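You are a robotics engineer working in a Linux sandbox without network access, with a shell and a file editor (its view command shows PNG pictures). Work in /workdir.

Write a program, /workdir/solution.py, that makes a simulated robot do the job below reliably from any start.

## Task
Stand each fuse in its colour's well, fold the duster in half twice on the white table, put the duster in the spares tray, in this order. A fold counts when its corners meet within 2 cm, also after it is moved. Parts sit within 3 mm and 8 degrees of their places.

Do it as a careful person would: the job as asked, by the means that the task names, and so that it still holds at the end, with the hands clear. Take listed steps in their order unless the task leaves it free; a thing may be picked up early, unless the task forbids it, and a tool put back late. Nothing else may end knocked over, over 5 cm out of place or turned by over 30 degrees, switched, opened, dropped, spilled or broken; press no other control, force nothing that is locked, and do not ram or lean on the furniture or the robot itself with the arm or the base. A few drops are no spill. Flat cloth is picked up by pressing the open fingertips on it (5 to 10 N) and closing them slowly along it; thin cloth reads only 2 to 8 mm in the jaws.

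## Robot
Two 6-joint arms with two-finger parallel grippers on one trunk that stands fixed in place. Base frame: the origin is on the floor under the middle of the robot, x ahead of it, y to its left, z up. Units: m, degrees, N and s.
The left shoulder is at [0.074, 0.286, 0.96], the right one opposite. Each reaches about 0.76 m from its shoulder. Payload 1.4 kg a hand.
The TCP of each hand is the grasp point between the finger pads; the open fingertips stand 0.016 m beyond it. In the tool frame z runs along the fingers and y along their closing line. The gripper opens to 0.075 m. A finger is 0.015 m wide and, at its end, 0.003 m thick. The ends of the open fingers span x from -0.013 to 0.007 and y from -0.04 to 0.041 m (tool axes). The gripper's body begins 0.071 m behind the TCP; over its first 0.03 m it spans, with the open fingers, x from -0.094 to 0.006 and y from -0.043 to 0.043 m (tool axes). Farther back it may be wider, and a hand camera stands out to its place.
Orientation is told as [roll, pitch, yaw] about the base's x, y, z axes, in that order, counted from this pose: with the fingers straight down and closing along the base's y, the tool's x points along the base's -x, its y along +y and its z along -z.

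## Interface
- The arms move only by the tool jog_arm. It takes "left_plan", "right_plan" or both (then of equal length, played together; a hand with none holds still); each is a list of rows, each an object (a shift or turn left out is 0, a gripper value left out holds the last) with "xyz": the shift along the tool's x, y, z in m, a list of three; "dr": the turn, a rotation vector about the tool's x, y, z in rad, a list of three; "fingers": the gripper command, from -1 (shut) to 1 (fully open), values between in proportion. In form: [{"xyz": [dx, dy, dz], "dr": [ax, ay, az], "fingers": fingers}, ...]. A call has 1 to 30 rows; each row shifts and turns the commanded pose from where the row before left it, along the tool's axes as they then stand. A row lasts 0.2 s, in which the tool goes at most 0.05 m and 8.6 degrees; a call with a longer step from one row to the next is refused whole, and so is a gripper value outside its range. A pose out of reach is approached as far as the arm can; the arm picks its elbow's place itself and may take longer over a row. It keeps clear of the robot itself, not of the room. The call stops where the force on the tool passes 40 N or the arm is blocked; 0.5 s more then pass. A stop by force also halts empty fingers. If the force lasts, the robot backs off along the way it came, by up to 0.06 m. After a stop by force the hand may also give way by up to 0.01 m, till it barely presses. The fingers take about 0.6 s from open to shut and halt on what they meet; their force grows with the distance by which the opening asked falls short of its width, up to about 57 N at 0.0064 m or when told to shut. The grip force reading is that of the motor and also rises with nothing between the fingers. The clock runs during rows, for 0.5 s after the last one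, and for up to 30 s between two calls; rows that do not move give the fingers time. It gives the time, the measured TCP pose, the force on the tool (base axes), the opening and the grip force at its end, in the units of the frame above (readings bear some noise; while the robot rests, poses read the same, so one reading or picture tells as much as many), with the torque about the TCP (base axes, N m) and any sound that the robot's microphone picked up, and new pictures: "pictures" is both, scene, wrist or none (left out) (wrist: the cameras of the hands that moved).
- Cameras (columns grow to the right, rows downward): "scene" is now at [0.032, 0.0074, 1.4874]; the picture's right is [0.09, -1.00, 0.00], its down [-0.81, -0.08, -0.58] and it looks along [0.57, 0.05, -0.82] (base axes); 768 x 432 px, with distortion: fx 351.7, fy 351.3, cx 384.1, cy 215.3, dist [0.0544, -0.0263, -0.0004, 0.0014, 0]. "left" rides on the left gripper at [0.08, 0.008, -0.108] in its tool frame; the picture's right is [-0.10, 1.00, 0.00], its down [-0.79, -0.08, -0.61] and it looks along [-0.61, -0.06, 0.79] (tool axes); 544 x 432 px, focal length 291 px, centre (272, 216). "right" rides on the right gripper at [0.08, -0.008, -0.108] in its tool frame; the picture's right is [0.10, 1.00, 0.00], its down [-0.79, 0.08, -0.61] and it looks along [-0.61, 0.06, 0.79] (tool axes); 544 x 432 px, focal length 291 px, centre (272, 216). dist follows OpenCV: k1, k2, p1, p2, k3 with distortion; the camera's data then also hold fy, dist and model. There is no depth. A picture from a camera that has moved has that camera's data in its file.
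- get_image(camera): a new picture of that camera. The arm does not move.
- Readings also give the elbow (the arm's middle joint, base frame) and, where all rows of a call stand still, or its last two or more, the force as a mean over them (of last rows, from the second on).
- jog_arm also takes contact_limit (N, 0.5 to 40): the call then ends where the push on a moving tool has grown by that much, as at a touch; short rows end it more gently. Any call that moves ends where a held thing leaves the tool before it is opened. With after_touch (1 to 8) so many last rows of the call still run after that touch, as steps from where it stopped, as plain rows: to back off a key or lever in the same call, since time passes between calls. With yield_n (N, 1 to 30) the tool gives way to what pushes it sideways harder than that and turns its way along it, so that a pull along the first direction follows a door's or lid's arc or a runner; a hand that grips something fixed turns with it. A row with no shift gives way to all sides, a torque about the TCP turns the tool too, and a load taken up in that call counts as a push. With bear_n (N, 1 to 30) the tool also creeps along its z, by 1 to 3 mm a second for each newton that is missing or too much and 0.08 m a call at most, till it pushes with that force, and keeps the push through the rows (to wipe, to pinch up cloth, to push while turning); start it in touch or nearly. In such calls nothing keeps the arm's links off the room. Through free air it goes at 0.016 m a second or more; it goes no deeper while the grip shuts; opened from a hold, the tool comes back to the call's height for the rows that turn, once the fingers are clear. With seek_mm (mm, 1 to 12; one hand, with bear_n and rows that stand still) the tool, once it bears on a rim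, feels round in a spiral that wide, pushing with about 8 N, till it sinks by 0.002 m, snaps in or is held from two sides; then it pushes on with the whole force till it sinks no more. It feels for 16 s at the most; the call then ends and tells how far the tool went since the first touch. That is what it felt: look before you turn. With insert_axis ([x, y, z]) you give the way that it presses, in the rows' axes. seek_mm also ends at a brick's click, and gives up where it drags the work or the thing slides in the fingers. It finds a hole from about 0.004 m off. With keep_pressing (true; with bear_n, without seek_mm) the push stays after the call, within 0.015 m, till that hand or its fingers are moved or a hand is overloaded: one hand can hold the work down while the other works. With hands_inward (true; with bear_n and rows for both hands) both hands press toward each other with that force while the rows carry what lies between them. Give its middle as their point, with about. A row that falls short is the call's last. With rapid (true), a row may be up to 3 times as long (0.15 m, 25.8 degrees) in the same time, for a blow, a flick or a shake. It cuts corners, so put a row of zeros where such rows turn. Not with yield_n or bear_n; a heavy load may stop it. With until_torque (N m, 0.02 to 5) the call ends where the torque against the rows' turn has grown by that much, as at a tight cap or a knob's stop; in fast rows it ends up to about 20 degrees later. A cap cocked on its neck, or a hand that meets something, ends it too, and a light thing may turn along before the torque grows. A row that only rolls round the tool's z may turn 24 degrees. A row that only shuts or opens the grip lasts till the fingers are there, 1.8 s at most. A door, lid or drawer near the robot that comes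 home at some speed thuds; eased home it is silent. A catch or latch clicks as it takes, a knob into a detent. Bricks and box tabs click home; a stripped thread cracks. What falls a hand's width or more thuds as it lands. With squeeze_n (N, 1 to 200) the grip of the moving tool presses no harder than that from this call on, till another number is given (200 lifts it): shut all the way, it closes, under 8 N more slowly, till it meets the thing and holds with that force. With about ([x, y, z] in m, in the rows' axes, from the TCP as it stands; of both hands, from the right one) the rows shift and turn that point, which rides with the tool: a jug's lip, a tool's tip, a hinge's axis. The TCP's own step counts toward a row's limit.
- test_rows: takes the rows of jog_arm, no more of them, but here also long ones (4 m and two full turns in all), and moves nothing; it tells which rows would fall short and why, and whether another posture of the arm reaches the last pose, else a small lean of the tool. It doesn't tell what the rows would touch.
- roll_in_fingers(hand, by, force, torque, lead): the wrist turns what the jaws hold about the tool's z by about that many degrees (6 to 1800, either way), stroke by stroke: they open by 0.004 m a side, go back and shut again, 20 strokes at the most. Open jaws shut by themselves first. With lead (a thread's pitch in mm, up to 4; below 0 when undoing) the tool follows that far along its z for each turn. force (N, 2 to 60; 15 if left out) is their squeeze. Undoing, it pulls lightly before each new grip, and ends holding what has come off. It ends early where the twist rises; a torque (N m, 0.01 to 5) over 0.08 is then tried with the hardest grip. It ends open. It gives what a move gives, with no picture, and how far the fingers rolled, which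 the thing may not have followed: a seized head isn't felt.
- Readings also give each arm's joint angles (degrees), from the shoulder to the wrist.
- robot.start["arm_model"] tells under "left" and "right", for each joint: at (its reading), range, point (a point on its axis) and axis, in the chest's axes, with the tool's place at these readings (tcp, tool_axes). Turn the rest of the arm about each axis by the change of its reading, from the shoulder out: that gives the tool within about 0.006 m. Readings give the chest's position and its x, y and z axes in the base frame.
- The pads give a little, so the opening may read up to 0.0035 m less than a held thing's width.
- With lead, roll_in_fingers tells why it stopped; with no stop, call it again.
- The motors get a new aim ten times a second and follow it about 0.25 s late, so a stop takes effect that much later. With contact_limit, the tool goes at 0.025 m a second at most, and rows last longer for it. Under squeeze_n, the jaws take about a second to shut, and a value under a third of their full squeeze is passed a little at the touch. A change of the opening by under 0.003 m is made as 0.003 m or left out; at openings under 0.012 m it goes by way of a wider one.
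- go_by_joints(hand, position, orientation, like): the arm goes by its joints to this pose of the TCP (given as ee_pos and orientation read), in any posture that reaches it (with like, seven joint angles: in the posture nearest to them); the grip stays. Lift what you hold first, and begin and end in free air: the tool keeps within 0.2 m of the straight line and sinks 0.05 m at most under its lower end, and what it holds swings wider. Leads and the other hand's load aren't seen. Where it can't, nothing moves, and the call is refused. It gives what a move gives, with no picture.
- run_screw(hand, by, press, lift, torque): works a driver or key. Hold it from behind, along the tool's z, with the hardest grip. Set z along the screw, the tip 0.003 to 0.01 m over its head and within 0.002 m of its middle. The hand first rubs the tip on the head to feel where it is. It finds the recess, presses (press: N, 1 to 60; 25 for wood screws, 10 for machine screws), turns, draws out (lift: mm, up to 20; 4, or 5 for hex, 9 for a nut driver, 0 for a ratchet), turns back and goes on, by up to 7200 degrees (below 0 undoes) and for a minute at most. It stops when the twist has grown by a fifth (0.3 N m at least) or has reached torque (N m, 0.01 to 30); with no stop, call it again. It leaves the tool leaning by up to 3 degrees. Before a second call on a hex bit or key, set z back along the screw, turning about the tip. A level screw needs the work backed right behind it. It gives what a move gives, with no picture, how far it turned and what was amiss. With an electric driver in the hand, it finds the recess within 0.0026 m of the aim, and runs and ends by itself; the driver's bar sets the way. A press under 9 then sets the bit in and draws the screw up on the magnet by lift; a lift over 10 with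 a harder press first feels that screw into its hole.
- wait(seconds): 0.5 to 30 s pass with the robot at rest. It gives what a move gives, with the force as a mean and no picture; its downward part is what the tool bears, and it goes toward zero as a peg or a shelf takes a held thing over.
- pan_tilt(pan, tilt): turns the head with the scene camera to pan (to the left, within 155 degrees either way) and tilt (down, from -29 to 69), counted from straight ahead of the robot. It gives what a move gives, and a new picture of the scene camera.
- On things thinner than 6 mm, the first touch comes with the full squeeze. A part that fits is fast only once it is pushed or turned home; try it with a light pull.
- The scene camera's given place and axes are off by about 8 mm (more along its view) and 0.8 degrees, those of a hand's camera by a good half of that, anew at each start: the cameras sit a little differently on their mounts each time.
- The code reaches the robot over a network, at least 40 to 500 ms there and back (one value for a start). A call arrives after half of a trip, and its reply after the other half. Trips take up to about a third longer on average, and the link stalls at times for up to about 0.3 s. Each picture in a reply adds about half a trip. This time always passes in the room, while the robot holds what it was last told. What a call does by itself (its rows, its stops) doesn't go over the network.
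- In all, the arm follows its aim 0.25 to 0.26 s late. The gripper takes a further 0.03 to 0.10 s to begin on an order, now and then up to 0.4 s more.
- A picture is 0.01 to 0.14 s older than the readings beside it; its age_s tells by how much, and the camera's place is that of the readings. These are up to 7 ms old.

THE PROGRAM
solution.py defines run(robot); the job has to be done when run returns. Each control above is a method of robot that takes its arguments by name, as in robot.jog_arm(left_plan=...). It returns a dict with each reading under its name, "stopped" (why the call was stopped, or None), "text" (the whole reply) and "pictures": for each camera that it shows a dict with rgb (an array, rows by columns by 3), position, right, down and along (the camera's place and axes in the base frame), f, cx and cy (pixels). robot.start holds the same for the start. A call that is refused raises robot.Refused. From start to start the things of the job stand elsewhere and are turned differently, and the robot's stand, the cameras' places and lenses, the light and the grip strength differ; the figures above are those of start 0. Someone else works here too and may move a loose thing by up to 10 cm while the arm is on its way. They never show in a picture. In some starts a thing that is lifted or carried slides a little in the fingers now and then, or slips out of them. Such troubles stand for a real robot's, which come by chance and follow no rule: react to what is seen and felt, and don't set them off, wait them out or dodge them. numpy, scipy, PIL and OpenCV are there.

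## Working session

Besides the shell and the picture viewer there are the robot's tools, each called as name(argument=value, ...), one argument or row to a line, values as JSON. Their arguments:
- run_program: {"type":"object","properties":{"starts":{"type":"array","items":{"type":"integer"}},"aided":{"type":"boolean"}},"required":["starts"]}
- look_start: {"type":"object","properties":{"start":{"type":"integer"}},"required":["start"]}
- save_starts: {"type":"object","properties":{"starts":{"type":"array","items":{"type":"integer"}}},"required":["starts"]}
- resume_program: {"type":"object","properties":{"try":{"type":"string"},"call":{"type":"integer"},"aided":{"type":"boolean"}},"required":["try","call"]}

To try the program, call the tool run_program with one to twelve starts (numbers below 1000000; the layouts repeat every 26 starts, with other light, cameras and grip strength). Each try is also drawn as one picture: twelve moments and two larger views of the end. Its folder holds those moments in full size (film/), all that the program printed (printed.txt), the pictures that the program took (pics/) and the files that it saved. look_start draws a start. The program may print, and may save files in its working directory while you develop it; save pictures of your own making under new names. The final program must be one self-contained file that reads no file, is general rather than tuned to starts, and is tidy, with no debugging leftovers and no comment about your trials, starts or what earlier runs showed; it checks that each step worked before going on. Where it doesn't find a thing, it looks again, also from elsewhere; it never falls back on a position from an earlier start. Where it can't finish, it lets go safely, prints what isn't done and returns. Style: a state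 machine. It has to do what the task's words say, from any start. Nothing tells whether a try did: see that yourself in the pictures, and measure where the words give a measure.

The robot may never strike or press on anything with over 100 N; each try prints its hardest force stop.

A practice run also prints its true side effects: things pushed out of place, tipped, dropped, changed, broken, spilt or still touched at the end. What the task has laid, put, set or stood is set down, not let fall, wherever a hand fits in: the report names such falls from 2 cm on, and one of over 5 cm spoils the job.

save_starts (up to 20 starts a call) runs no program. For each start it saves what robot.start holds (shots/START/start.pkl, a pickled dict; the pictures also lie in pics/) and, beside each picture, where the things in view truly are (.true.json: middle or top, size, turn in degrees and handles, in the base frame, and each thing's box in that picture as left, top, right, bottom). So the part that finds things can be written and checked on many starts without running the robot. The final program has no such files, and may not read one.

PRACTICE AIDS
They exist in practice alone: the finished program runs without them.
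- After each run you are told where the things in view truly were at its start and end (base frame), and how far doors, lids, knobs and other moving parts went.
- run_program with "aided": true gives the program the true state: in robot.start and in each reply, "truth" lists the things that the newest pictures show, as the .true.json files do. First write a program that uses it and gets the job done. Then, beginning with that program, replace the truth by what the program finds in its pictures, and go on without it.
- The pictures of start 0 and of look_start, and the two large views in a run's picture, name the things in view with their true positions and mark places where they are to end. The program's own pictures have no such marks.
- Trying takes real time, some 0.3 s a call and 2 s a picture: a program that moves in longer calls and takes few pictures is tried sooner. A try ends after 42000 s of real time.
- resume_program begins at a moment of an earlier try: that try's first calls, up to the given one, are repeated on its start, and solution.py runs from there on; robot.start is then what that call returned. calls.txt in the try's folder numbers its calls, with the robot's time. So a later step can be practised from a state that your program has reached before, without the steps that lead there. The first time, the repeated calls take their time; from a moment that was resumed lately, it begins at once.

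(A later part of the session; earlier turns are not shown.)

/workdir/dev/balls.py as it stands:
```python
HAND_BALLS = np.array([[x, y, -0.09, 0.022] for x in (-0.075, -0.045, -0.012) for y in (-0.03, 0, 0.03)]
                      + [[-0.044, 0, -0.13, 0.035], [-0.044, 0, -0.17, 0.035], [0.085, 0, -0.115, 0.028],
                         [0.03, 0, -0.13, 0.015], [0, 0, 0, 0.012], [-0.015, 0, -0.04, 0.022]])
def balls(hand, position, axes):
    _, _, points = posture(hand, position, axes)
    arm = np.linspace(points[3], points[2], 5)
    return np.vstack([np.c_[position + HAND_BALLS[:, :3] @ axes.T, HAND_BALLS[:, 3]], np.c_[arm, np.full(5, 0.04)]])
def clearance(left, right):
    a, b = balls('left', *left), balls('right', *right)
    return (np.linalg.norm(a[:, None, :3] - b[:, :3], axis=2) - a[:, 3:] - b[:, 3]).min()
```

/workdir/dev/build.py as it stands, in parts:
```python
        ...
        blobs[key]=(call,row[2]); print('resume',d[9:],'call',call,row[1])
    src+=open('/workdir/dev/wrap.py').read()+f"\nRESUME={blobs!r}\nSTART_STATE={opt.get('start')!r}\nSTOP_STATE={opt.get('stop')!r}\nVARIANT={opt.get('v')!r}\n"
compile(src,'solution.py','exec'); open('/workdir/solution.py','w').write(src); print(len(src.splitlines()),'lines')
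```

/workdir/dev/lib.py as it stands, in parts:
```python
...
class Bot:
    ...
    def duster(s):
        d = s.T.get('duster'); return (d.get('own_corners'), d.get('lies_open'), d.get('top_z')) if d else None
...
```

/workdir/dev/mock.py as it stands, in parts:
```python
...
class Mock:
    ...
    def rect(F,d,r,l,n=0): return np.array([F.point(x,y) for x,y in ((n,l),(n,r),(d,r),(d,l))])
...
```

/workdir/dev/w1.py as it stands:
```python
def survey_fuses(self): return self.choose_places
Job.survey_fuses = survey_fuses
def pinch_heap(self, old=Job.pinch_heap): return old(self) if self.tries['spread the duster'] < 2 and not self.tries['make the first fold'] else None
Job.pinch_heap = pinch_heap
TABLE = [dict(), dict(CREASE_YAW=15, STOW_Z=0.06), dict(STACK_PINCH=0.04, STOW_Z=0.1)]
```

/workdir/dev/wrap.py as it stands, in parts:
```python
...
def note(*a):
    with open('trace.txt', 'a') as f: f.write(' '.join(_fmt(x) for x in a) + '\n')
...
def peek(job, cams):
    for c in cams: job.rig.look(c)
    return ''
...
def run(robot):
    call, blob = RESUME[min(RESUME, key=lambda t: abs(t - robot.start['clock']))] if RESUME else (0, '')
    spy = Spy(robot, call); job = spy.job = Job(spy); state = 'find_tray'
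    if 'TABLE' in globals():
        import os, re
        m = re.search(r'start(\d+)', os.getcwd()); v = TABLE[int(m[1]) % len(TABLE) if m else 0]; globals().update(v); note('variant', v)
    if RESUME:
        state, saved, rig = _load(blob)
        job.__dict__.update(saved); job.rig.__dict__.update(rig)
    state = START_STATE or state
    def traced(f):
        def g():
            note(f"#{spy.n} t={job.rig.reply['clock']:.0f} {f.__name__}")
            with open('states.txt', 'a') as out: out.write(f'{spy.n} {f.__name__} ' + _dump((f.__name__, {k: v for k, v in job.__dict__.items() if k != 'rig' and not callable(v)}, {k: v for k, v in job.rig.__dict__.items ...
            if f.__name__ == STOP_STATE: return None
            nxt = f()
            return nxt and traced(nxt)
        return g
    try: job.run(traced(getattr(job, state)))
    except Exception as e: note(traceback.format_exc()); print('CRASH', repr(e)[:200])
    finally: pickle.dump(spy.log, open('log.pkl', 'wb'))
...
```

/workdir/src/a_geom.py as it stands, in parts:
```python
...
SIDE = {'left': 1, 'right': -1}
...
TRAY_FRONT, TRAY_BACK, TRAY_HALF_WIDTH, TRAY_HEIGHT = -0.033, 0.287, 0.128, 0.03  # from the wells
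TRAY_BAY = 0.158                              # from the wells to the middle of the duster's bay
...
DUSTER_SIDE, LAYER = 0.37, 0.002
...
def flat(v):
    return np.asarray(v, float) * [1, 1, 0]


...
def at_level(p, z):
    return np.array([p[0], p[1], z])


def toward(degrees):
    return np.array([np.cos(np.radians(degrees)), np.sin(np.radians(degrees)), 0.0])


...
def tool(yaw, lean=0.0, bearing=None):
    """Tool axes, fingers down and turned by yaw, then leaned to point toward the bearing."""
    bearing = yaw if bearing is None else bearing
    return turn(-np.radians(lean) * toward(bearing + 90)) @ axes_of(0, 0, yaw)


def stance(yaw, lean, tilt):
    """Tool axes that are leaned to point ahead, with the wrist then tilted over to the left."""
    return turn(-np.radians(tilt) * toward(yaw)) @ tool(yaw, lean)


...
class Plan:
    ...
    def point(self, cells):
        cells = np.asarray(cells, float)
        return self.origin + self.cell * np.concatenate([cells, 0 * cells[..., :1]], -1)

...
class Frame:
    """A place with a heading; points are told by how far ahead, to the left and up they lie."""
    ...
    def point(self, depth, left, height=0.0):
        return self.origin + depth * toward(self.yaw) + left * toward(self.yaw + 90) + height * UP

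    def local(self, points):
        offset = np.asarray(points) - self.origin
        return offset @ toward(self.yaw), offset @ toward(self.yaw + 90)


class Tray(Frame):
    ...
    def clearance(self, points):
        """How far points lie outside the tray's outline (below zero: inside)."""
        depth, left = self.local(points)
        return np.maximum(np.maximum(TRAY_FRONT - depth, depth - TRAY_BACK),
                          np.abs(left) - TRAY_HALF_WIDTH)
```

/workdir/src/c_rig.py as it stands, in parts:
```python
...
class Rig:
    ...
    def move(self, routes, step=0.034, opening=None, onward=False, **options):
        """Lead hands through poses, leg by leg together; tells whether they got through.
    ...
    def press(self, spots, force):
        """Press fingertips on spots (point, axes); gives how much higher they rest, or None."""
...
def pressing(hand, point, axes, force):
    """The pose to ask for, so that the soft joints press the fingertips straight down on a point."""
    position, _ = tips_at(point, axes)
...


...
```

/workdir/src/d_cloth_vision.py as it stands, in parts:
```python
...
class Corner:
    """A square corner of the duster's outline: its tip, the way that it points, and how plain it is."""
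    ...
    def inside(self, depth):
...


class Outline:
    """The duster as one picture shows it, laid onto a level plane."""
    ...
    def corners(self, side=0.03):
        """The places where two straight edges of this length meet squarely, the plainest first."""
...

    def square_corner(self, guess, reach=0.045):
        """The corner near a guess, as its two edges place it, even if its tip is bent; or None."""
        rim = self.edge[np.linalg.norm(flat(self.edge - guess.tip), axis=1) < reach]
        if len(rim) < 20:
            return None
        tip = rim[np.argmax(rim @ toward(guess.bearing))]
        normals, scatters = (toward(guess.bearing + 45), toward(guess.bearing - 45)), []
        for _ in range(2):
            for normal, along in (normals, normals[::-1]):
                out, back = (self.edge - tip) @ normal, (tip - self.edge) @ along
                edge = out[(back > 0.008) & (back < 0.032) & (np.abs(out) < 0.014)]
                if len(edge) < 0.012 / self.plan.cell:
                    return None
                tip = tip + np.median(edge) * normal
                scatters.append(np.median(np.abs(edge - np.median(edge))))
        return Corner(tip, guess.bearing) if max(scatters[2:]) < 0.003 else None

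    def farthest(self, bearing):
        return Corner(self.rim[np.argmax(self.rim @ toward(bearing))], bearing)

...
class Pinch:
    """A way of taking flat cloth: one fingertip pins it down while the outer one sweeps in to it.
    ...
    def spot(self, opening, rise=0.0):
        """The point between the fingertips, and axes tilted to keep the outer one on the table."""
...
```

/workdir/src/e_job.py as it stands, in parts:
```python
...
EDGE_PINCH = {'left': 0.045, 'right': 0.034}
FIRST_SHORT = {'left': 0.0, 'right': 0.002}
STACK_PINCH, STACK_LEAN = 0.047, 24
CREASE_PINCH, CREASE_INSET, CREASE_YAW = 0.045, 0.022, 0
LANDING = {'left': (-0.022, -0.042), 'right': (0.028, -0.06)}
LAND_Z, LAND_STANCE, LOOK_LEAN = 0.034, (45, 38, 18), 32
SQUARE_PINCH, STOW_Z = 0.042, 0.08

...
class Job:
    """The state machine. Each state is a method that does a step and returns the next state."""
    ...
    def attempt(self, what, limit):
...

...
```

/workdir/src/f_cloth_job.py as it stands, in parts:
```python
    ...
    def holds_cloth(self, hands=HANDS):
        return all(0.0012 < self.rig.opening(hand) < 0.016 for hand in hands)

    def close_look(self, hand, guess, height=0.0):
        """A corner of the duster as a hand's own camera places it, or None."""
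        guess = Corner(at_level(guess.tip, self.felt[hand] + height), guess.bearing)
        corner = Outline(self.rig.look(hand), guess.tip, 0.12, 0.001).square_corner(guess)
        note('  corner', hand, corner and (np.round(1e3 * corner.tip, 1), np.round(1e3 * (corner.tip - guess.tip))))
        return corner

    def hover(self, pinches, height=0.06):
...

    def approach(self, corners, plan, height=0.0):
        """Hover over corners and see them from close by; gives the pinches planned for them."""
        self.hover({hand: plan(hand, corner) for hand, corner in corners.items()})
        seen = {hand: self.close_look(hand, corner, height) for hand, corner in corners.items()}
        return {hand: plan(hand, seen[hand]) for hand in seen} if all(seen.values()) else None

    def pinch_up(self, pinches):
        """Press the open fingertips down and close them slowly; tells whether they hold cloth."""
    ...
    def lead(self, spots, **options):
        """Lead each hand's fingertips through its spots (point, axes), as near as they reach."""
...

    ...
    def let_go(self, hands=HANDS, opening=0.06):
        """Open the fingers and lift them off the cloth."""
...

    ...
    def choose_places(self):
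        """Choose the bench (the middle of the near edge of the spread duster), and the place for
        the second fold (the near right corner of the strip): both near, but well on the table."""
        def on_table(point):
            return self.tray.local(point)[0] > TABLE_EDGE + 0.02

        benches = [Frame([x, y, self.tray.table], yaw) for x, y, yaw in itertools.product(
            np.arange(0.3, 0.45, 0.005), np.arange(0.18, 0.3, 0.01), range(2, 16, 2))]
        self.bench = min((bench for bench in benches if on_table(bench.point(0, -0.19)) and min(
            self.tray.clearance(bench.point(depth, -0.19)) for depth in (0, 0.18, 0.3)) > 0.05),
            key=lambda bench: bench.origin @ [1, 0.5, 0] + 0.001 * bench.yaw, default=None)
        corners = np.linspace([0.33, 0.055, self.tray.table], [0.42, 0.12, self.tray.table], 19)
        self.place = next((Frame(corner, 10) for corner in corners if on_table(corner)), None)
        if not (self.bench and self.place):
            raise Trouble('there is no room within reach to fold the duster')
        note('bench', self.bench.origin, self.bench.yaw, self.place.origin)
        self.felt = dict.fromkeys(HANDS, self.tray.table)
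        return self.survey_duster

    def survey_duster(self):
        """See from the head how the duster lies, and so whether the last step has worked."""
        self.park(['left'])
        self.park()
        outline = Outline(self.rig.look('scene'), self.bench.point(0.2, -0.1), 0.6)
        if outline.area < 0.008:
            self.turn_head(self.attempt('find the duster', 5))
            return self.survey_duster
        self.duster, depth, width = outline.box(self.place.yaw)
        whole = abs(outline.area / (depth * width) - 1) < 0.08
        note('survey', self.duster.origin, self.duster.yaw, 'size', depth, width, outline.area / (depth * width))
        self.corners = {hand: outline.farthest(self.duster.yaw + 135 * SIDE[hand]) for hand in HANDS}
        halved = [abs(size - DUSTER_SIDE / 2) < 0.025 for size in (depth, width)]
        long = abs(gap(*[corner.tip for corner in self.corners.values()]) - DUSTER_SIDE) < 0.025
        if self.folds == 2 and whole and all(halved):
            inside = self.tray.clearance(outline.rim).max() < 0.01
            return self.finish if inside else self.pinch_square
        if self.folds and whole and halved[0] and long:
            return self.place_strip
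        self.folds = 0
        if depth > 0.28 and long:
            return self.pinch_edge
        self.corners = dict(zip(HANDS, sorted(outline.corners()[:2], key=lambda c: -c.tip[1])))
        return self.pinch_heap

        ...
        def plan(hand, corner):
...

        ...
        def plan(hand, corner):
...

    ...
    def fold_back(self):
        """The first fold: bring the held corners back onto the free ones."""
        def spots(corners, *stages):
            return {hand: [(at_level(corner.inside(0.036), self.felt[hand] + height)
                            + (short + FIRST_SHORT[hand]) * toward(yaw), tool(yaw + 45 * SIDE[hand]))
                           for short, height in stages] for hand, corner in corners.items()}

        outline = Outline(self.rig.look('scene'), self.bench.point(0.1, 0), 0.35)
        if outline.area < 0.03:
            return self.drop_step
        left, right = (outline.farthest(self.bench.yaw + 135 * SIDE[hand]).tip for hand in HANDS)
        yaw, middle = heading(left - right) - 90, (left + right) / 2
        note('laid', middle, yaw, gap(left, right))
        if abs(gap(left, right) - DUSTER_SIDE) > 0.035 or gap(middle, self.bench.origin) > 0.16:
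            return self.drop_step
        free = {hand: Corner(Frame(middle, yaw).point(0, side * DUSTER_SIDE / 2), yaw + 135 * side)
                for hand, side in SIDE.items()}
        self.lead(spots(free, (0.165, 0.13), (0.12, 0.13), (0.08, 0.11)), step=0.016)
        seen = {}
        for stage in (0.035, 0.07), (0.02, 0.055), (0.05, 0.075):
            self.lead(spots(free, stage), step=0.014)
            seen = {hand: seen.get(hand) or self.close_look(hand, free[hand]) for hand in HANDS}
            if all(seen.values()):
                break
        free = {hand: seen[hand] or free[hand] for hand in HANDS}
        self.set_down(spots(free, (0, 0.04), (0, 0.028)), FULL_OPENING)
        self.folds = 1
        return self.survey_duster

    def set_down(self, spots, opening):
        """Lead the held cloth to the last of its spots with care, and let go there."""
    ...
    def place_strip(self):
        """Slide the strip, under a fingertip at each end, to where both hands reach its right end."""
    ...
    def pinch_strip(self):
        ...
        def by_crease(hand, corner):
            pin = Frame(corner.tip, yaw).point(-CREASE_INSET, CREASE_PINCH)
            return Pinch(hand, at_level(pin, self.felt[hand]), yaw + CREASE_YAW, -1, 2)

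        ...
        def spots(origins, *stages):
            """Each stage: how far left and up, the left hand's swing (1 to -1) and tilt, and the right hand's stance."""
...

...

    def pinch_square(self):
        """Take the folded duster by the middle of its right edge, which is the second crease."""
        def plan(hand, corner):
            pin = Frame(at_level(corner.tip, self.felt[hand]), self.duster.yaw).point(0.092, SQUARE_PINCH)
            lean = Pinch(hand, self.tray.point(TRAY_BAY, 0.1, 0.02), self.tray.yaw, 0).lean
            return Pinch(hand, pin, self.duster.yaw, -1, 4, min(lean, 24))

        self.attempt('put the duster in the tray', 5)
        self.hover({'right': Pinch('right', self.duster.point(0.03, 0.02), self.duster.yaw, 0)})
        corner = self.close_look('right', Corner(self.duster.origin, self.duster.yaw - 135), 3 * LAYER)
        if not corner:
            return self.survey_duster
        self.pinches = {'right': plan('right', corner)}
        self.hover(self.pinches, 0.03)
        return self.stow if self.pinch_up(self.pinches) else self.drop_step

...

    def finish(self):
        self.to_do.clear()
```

```bash
cd /workdir && cp -r src /tmp/src_037 && python - <<'EOF'
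import re
def sub(path, old, new):
    s = open(path).read(); assert s.count(old) == 1, (path, old, s.count(old)); open(path, 'w').write(s.replace(old, new))
open('/workdir/dev/ed.py','w').write('''def sub(path, old, new):
    path = path if '/' in path else __import__('glob').glob(f'/workdir/src/{path}_*.py')[0]
    s = open(path).read(); assert s.count(old) == 1, (path, old[:60], s.count(old)); open(path, 'w').write(s.replace(old, new))
def cut(path, start, end, new):
    """replace from the start text up to (not including) the end text (None: end of file)"""
    path = path if '/' in path else __import__('glob').glob(f'/workdir/src/{path}_*.py')[0]
    s = open(path).read(); assert s.count(start) == 1, (start, s.count(start)); i = s.index(start); j = len(s) if end is None else s.index(end, i + 1)
    open(path, 'w').write(s[:i] + new + s[j:])
''')
EOF
cd dev && python - <<'EOF'
from ed import *
sub('f', "0.0012 < self.rig", "0.0006 < self.rig")
cut('f', "        self.bench = min(", "        corners = np.linspace", '''        self.bench = min((bench for bench in benches if on_table(bench.point(-0.01, -0.19)) and on_table(bench.point(-0.01, 0.19)) and min(
            self.tray.clearance(bench.point(depth, -0.19)) for depth in (0, 0.18, 0.3)) > 0.05),
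            key=lambda bench: bench.origin @ [1, 0.5, 0] + 0.001 * bench.yaw, default=None)
''')
cut('f', "        def spots(corners, *stages):\n            return {hand: [(at_level(corner.inside(0.036)", "        outline = Outline(", '''        def spots(corners, *stages):
            """Each stage: how far short of the corners, inward from them, and up."""
            return {hand: [(at_level(Frame(corner.tip, yaw).point(short, -FIRST_SHIFT - SIDE[hand] * inward),
                                     self.felt[hand] + height), tool(yaw + 45 * SIDE[hand]))
                           for short, inward, height in stages] for hand, corner in corners.items()}

''')
sub('f', "self.lead(spots(free, (0.165, 0.13), (0.12, 0.13), (0.08, 0.11)), step=0.016)",
    "self.lead(spots(free, (0.19, 0.02, 0.145), (0.14, 0.02, 0.15), (0.095, 0.02, 0.135)), step=0.016)")
sub('f', "for stage in (0.035, 0.07), (0.02, 0.055), (0.05, 0.075):", "for stage in (0.055, 0.022, 0.075), (0.042, 0.022, 0.055), (0.075, 0.022, 0.075):")
sub('f', "spots(free, (0, 0.04), (0, 0.028))", "spots(free, (0.028, 0.024, 0.04), (0.026, 0.024, 0.028))")
sub('f', '''    def close_look(self, hand, guess, height=0.0):''', '''    def close_look(self, hand, guess, height=0.0, play=0):''')
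sub('f', ".square_corner(guess)\n        note('  corner', hand, corner and (np.round(1e3 * corner.tip, 1), np.round(1e3 * (corner.tip - guess.tip))))",
    ".square_corner(guess, play)\n        note('  corner', hand, corner and (np.round(1e3 * corner.tip, 1), np.round(1e3 * (corner.tip - guess.tip)), corner.bearing - guess.bearing, corner.plainness))")
sub('f', "self.close_look(hand, corner, height) for hand, corner in corners.items()}", "self.close_look(hand, corner, height, 18) for hand, corner in corners.items()}")
sub('f', '''            pin = Frame(corner.tip, yaw).point(-CREASE_INSET, CREASE_PINCH)
            return Pinch(hand, at_level(pin, self.felt[hand]), yaw + CREASE_YAW, -1, 2)''',
'''            pin = Frame(corner.tip, corner.bearing + 45).point(-CREASE_INSET, CREASE_PINCH)
            return Pinch(hand, at_level(pin, self.felt[hand]), corner.bearing + 45 + CREASE_YAW, -1, 2)''')
sub('f', "halved = [abs(size - DUSTER_SIDE / 2) < 0.025", "halved = [abs(size - DUSTER_SIDE / 2) < 0.035")
sub('f', "return self.finish if inside else self.pinch_square", "return self.finish if inside else self.place_square")
cut('f', "    def pinch_square(self):", "    def finish", '''    def place_square(self):
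        """Slide the folded duster, under the open fingertips, up to the side of the tray's bay."""
        rig, tray = self.rig, self.tray
        self.attempt('put the duster in the tray', 5)
        goal = Frame(tray.point(TRAY_BAY - 0.095 + STOW_AHEAD, TRAY_HALF_WIDTH + 0.07 - 0.003 * STOW_TURN), tray.yaw + STOW_TURN)
        start, end = (Pinch('right', at_level(frame.point(0.06, 0.08), self.felt['right']), frame.yaw + 15, 0, 4)
                      for frame in (self.duster, goal))
        start.lean = end.lean = max(start.lean, end.lean)
        self.hover({'right': start}, 0.03)
        rises = rig.press({'right': start.spot(Pinch.OPENING)}, 4)
        if rises is None:
            return self.drop_step
        rig.move({'right': [pressing('right', *end.spot(Pinch.OPENING, rises['right']), 4)]}, step=0.012, onward=True)
        self.let_go(['right'], Pinch.OPENING)
        self.duster = goal
        note('   placed', peek(self, ['right']))
        return self.pinch_square

    def pinch_square(self):
        """Take the folded duster by its right edge, which is the second crease."""
        self.hover({'right': Pinch('right', self.duster.point(0.02, 0.02), self.duster.yaw, 0)})
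        corner = self.close_look('right', Corner(self.duster.origin, self.duster.yaw - 135), 2 * LAYER, 18)
        if not corner:
            return self.survey_duster
        square = Frame(at_level(corner.tip, self.felt['right']), corner.bearing + 135)
        self.pinches = {'right': Pinch('right', square.point(SQUARE_INSET, SQUARE_PINCH), square.yaw, -1, SQUARE_LAYERS)}
        self.hover(self.pinches, 0.03)
        return self.stow if self.pinch_up(self.pinches) else self.drop_step

    def stow(self):
        """Draw the duster along the table, over the tray's rim and into its bay."""
        tray, pinch = self.tray, self.pinches['right']
        note('   stack', peek(self, ['right']))
        depth, first = tray.local(pinch.pin)
        way = [(at_level(tray.point(np.interp(left, (-0.055, first), (TRAY_BAY - 1.15 * (0.095 - SQUARE_INSET), depth)), left), self.felt['right'] + height),
                stance(np.interp(left, (-0.055, first), (tray.yaw - STOW_TURN, pinch.yaw)), pinch.lean, -40))
               for left, height in ((first - 0.005, 0.025), (0.17, STOW_Z), (0.1, STOW_Z), (0, 0.042), (-0.05, 0.038), (-0.055, 0.034))]
        self.lead({'right': way[:3]}, step=0.01, onward=True)
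        note('   rim', peek(self, ['right']))
        self.lead({'right': way[3:4]}, step=0.01)
        note('   rim2', peek(self, ['right', 'scene']))
        self.set_down({'right': way[4:]}, 0.04)
        return self.survey_duster

''')
cut('d', "    def square_corner(self, guess, reach=0.045):", "    def farthest", '''    def square_corner(self, guess, play=0):
        """The corner near a guess and turned from it by no more than play (degrees), or None."""
        fits = [self.fitted(Corner(guess.tip, guess.bearing + by)) for by in range(-play, play + 1, 3)]
        return max(filter(None, fits), default=None,
                   key=lambda corner: corner.plainness - 0.005 * abs(corner.bearing - guess.bearing))

    def fitted(self, guess, reach=0.045):
        """The corner near a guess, as its two edges place it, even if its tip is bent; or None."""
        rim = self.edge[np.linalg.norm(flat(self.edge - guess.tip), axis=1) < reach]
        if len(rim) < 20:
            return None
        tip = rim[np.argmax(rim @ toward(guess.bearing))]
        normals, scatters, lengths = (toward(guess.bearing + 45), toward(guess.bearing - 45)), [], []
        for _ in range(2):
            for normal, along in (normals, normals[::-1]):
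                out, back = (self.edge - tip) @ normal, (tip - self.edge) @ along
                edge = out[(back > 0.008) & (back < 0.032) & (np.abs(out) < 0.014)]
                if len(edge) < 0.012 / self.plan.cell:
                    return None
                shift = np.median(edge)
                tip = tip + shift * normal
                scatters.append(np.median(np.abs(edge - shift)))
                lengths.append(np.exp(-((out - shift)[(back > 0) & (back < 0.07)] / 0.003) ** 2).sum())
        plainness = sum(lengths[2:]) * self.plan.cell / 0.14
        return Corner(tip, guess.bearing, plainness) if max(scatters[2:]) < 0.003 else None

''')
sub('e', "FIRST_SHORT = {'left': 0.0, 'right': 0.002}", "FIRST_SHIFT = 0.005")
sub('e', "STACK_PINCH, STACK_LEAN = 0.047, 24", "STACK_PINCH, STACK_LEAN = 0.039, 24")
sub('e', "LANDING = {'left': (-0.022, -0.042), 'right': (0.028, -0.06)}", "LANDING = {'left': (-0.026, -0.046), 'right': (0.018, -0.064)}")
sub('e', "SQUARE_PINCH, STOW_Z = 0.042, 0.08", "SQUARE_PINCH, SQUARE_INSET, SQUARE_LAYERS, STOW_Z, STOW_AHEAD, STOW_TURN = 0.046, 0.092, 5, 0.06, 0.0, 0")
sub('/workdir/dev/wrap.py', "TABLE[int(m[1]) % len(TABLE) if m else 0]", "TABLE[int(m[1]) // 26 % len(TABLE) if m else int(os.environ.get('V', 0))]")
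cut('/workdir/dev/w1.py', "TABLE = ", None, '''def place_strip(self, old=Job.place_strip): return old(self) if self.tries['make the second fold'] < 2 else None
Job.place_strip = place_strip
def place_square(self, old=Job.place_square): return old(self) if self.tries['put the duster in the tray'] < 2 and self.tray.clearance(self.duster.origin) > 0 else None
Job.place_square = place_square
TABLE = [dict(), dict(SQUARE_INSET=0.055, STOW_AHEAD=0.04, STOW_TURN=-8, STACK_PINCH=0.035), dict(SQUARE_INSET=0.028, STOW_AHEAD=0.07, STOW_TURN=-12, CREASE_YAW=10)]
''')
EOF
cd .. && python dev/build.py extra=w1 && for v in 0 1 2; do for s in 11 23; do V=$v python dev/mock.py $s c 2>&1 | tail -1; grep -E "CLEAR|unreach|closed|Error" /tmp/mock/trace.txt | tail -3 | cut -c1-150; done; done; cat dev/mock.py
```

```text
1698 lines
time 5.532500505447388
   CLEARANCE 59
   CLEARANCE 60
   unreachable right [0.3021 -0.0005 0.8918] [57 14 111 29 -16 10]
time 5.1570045948028564
   CLEARANCE 60
   CLEARANCE 59
   CLEARANCE 59
time 4.909544229507446
   CLEARANCE 59
   CLEARANCE 60
   unreachable right [0.3022 -0.0005 0.8918] [57 14 111 29 -16 10]
time 5.146865606307983
   CLEARANCE 60
   CLEARANCE 59
   CLEARANCE 59
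time 4.691890239715576
   closed {left: (4, 0, [1 -4 -2])}
   CLEARANCE 46
   unreachable right [0.3016 -0.0024 0.8907] [57 14 112 29 -16 10]
time 4.962620258331299
   unreachable right [0.6704 0.0475 0.7528] [33 92 14 26 -16 13]
   unreachable right [0.6695 0.0474 0.7525] [33 92 14 24 -15 13]
   unreachable right [0.6693 0.0464 0.7521] [32 93 14 21 -16 13]
"""Kinematic mock with a crude renderer: smoke test of solution.py (fuse part)."""
import sys,os,json,pickle
os.makedirs('/tmp/mock',exist_ok=True); os.chdir('/tmp/mock'); os.system('rm -f *')
exec(open('/workdir/solution.py').read())
S=int(sys.argv[1]); st=pickle.load(open(f'/workdir/shots/{S}/start.pkl','rb'))
T={t['name']:t for c in ('left','right','scene') for t in json.load(open(f'/workdir/shots/{S}/pics/000_{c}.true.json'))['things']}
tt=T['spares tray']; yaw=tt['yaw']+90
TR=Tray(at_level((np.array(tt['top'])-0.158*toward(yaw)) if 'top' in tt else np.array(tt['centre'])-0.127*toward(yaw),0.7622),yaw,COLOURS)
RGB=dict(green=(60,170,80),red=(210,55,55),blue=(65,110,230),yellow=(235,200,40),white=(235,235,235))
class Mock:
    class Refused(Exception): pass
    def __init__(s):
        s.p={h:np.array(st[h+'_ee_pos']) for h in HANDS}; s.R={h:axes_of(*st[h+'_orientation']) for h in HANDS}; s.w={h:0.075 for h in HANDS}; s.t=0; s.held=None; s.c={h:(s.p[h],s.R[h]) for h in HANDS}; s.a={}
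        s.cam={h:((np.array(st['pictures'][h]['position'])-s.p[h])@s.R[h], s.R[h].T@View(st['pictures'][h]).axes) for h in HANDS}
        s.F={c:Fuse(c,T[c+' spare fuse']['centre']) for c in COLOURS}; s.start=s.reply()
    def reply(s,**k):
        r={'clock':s.t,'stopped':None,'text':'','head pan, tilt':[0,55],**k}
        for h in HANDS: r.update({h+'_ee_pos':s.p[h].tolist(),h+'_orientation':Rotation.from_matrix(s.R[h]*[-1,1,-1]).as_euler('xyz',True).tolist(),h+'_grip_width':s.w[h],h+'_wrist_force':[0,0,0],h+'_gripper_force':40})
        return r
    def pan_tilt(s,**k): return s.reply()
    def wait(s,**k): return s.reply()
    def jog_arm(s,**k):
        least=1
        for i,h in itertools.product(range(31),HANDS):
            rows=k.get(h+'_plan',[]); assert len(rows)<=30
            if h=='left' and 0<i<=max(len(k.get(g+'_plan',[])) for g in HANDS): least=min(least,clearance(*[(s.p[g],s.R[g]) for g in HANDS]))
            if i==30 and h=='left' and least<0.06: note('   CLEARANCE',round(1e3*least))
            for row in rows[i:i+1]:
                d,w=np.array(row.get('xyz',[0,0,0])),np.array(row.get('dr',[0,0,0])); assert np.linalg.norm(d)<=0.05 and np.linalg.norm(w)<0.15
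                cp,cR=s.c[h]; s.c[h]=cp+cR@d,cR@turn(w); s.t+=0.2; q=np.radians(posture(h,*s.c[h])[0])
                s.a[h]=np.clip(s.a.get(h,q),q-1.15*Rig.PLAY,q+1.15*Rig.PLAY); s.p[h],s.R[h]=jointed(h,*s.c[h],s.a[h]-q)
                tip=s.p[h]+s.R[h]@[0.002,0,0.016]
                if tip[2]<0.741:
                    _,J,P=posture(h,s.p[h],s.R[h]); lever=np.cross(J,tip-P)@UP; dq=lever/np.array([80,80,80,40,10,10.]); s.p[h],s.R[h]=jointed(h,s.p[h],s.R[h],dq*(0.741-tip[2])/(dq@lever))
                if not reachable(h,s.p[h],s.R[h],20): note('   unreachable',h,s.p[h],posture(h,s.p[h],s.R[h])[0].round())
                if 'fingers' in row:
                    s.w[h]=(row['fingers']+1)*0.0375
                    near=[f for f in s.F.values() if np.linalg.norm(f.top-s.p[h])<0.03]
                    if h=='right':
                        if s.w[h]<0.022 and near: f=near[0]; s.w[h]=0.021; s.held=(f.colour,(f.middle-s.p[h])@s.R[h],f.axis@s.R[h])
                        elif s.held: s.F[s.held[0]]=Fuse(s.held[0],at_level(s.F[s.held[0]].middle,0.773)); s.held=None
                if CLOTH and s.w[h]<0.004: s.w[h]=0.004
                if h=='right' and s.held: s.F[s.held[0]]=Fuse(s.held[0],s.p[h]+s.R[h]@s.held[1],s.R[h]@s.held[2])
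        return s.reply()
    def get_image(s,camera):
        pic=dict(st['pictures'][camera])
        if camera!='scene':
            A=s.R[camera]@s.cam[camera][1]; pic.update(position=s.p[camera]+s.R[camera]@s.cam[camera][0],right=A[:,0],down=A[:,1],along=A[:,2])
        v=View(pic); Z=3; im=np.full((v.rgb.shape[0]*Z,v.rgb.shape[1]*Z,3),185,np.uint8)
        def poly(P,c):
            if (((P-v.position)@v.axes)[:,2]>0.01).all(): cv2.fillConvexPoly(im,cv2.convexHull(np.int32((v.project(P)*Z+1)*16)),c,8,4)
        poly(np.array([TR.point(a,b,WELL_TOP) for a in (-.033,.287) for b in (-.128,.128)]),(65,65,72))
        for c in COLOURS: poly(TR.well(c)+circle(RING_RADIUS)[0],RGB[c]); poly(TR.well(c)+circle(WELL_RADIUS)[0],(20,20,20))
        for f in sorted(s.F.values(),key=lambda f:-np.linalg.norm(f.middle-v.position)):
            sp=f.spokes(v,np.linspace(0,6.283,30)); low=max(-0.029,0.7622-f.middle[2]) if TR.clearance(f.middle)<0 else -0.029
            for a,b,c in ((-0.029,-0.017,(120,)*3),(-0.017,0.017,RGB[f.colour]),(0.017,0.029,(120,)*3),(0.029,0.029,(150,)*3)):
                if b>low: poly(np.concatenate([f.middle+z*f.axis+FUSE_RADIUS*sp for z in (max(a,low),b)]),c)
            poly(f.top+FUSE_DOT*sp,RGB[f.colour])
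        if CLOTH:
            P=cloth(); [poly(np.array([P[0]+(P[1]-P[0])*(i+a)/8+(P[3]-P[0])*(j+b)/8 for a in (0,1) for b in (0,1)]),(235,130,40)) for i in range(8) for j in range(8)]; TRUTH['duster']=dict(own_corners=P.tolist(),top_z=0.75)
        if camera!='scene':
            for side in (-1,1): poly(s.p[camera]+np.array([[.0046,side*(s.w[camera]/2+.0023),.0158],[0.0046,side*s.w[camera]/2,-.05],[0.0046,side*(s.w[camera]/2+.03),-.05]])@s.R[camera].T,(35,35,35))
        pic['rgb']=cv2.resize(im,None,fx=1/Z,fy=1/Z,interpolation=cv2.INTER_AREA)
        return s.reply(pictures={camera:pic})
CLOTH=len(sys.argv)>2
_init=Job.__init__
def init(self,robot): global JOB; JOB=self; _init(self,robot)
Job.__init__=init
def cloth():
    states=[l.split()[1] for l in open('states.txt')]
    def rect(F,d,r,l,n=0): return np.array([F.point(x,y) for x,y in ((n,l),(n,r),(d,r),(d,l))])
    if 'stow' in states: return rect(JOB.tray,0.25,-0.09,0.09,0.065)
    if 'fold_over' in states: return rect(JOB.place,0.18,0.025,0.21)
    if 'pinch_strip' in states: return rect(JOB.place,0.18,0,0.37)
    if 'fold_back' in states: return rect(JOB.bench,0.22,-0.185,0.185,0.04)
    if 'spread' in states: return rect(JOB.bench,0.39,-0.165,0.205,0.02)
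    o=TR.point(0.13,0.51); R=turn(np.radians(TR.yaw-9)*UP)
    return np.array([o+R@[x,y,0] for x,y in ((0.104,0.122),(-0.12,-0.01),(-0.016,-0.102),(0.2,-0.045))])
exec(open('/workdir/dev/balls.py').read())
t=time.time(); run(Mock()); print('time',time.time()-t)
```

```bash
cd /workdir/dev && python - <<'EOF'
from ed import *
sub('/workdir/dev/mock.py', "    if 'fold_over' in states:", "    if 'pinch_square' in states: return rect(JOB.duster,0.185,0,0.185)\n    if 'fold_over' in states:")
EOF
cd .. && for v in 0 1 2; do for s in 11 6; do V=$v python dev/mock.py $s c 2>&1 | tail -2 | head -1; grep -E "^#|unreach|Error" /tmp/mock/trace.txt | tail -9 | cut -c1-90 | tr '\n' ' '; grep closed /tmp/mock/trace.txt | tail -1; done; done; sed -n '/^def reachable/,/^class View/p' src/a_geom.py
```

```text
The job is done.
#86 t=176 pinch_strip #102 t=193 fold_over #116 t=212 survey_duster    unreachable right [0.3021 -0.0005 0.8918] [57 14 111 29 -16 10] #119 t=220 place_square #128 t=233 pinch_square #136 t=240 stow #148 t=251 survey_duster #150 t=254 finish    closed {right: (4, 10, [4 -5 -4])}
The job is done.
#74 t=153 place_strip #86 t=176 pinch_strip #102 t=192 fold_over #116 t=212 survey_duster #119 t=219 place_square #128 t=234 pinch_square #136 t=241 stow #148 t=251 survey_duster #150 t=254 finish    closed {right: (4, 0, [1 -6 -4])}
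The job is done.
#86 t=176 pinch_strip #102 t=193 fold_over #116 t=212 survey_duster    unreachable right [0.3022 -0.0005 0.8918] [57 14 111 29 -16 10] #119 t=220 place_square #128 t=234 pinch_square #136 t=241 stow #148 t=252 survey_duster #150 t=254 finish    closed {right: (4, 10, [3 -4 -4])}
The job is done.
#74 t=153 place_strip #86 t=176 pinch_strip #102 t=192 fold_over #116 t=212 survey_duster #119 t=219 place_square #128 t=234 pinch_square #136 t=240 stow #148 t=251 survey_duster #150 t=253 finish    closed {right: (4, 0, [1 -5 -4])}
The job is done.
   unreachable left [0.4789 0.1196 0.7564] [-24 81 25 85 11 -44] #102 t=193 fold_over #118 t=212 survey_duster    unreachable right [0.3016 -0.0024 0.8907] [57 14 112 29 -16 10] #121 t=220 place_square #130 t=234 pinch_square #138 t=241 stow #150 t=252 survey_duster #152 t=254 finish    closed {right: (4, 12, [2 -4 -4])}
The job is done.
#86 t=176 pinch_strip    unreachable left [0.4784 0.1196 0.7564] [-24 80 27 84 11 -44] #102 t=192 fold_over #118 t=212 survey_duster #121 t=219 place_square #130 t=233 pinch_square #138 t=241 stow #150 t=251 survey_duster #152 t=253 finish    closed {right: (4, 0, [0 -5 -4])}
def reachable(hand, position, axes, elbow=38):
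    """Whether the arm takes this pose with its joints off their ends, and clear of its stand."""
    q = posture(hand, position, axes)[0]
    if not (q[1] < 110 and elbow < q[2] < 166 and abs(q[3]) < 83 and abs(q[4]) < 75
            and abs(q[5]) < 112):
        return False
    body = [CAMERA_IN_TOOL] + [[x, y, -0.085] for x in (-0.075, -0.01) for y in (-0.04, 0.04)]
    points = position + np.array(body) @ axes.T
    return bool(np.all((points[:, 0] > STAND_FRONT + 0.03) | (points[:, 2] > STAND_TOP + 0.03)))


class View:
```

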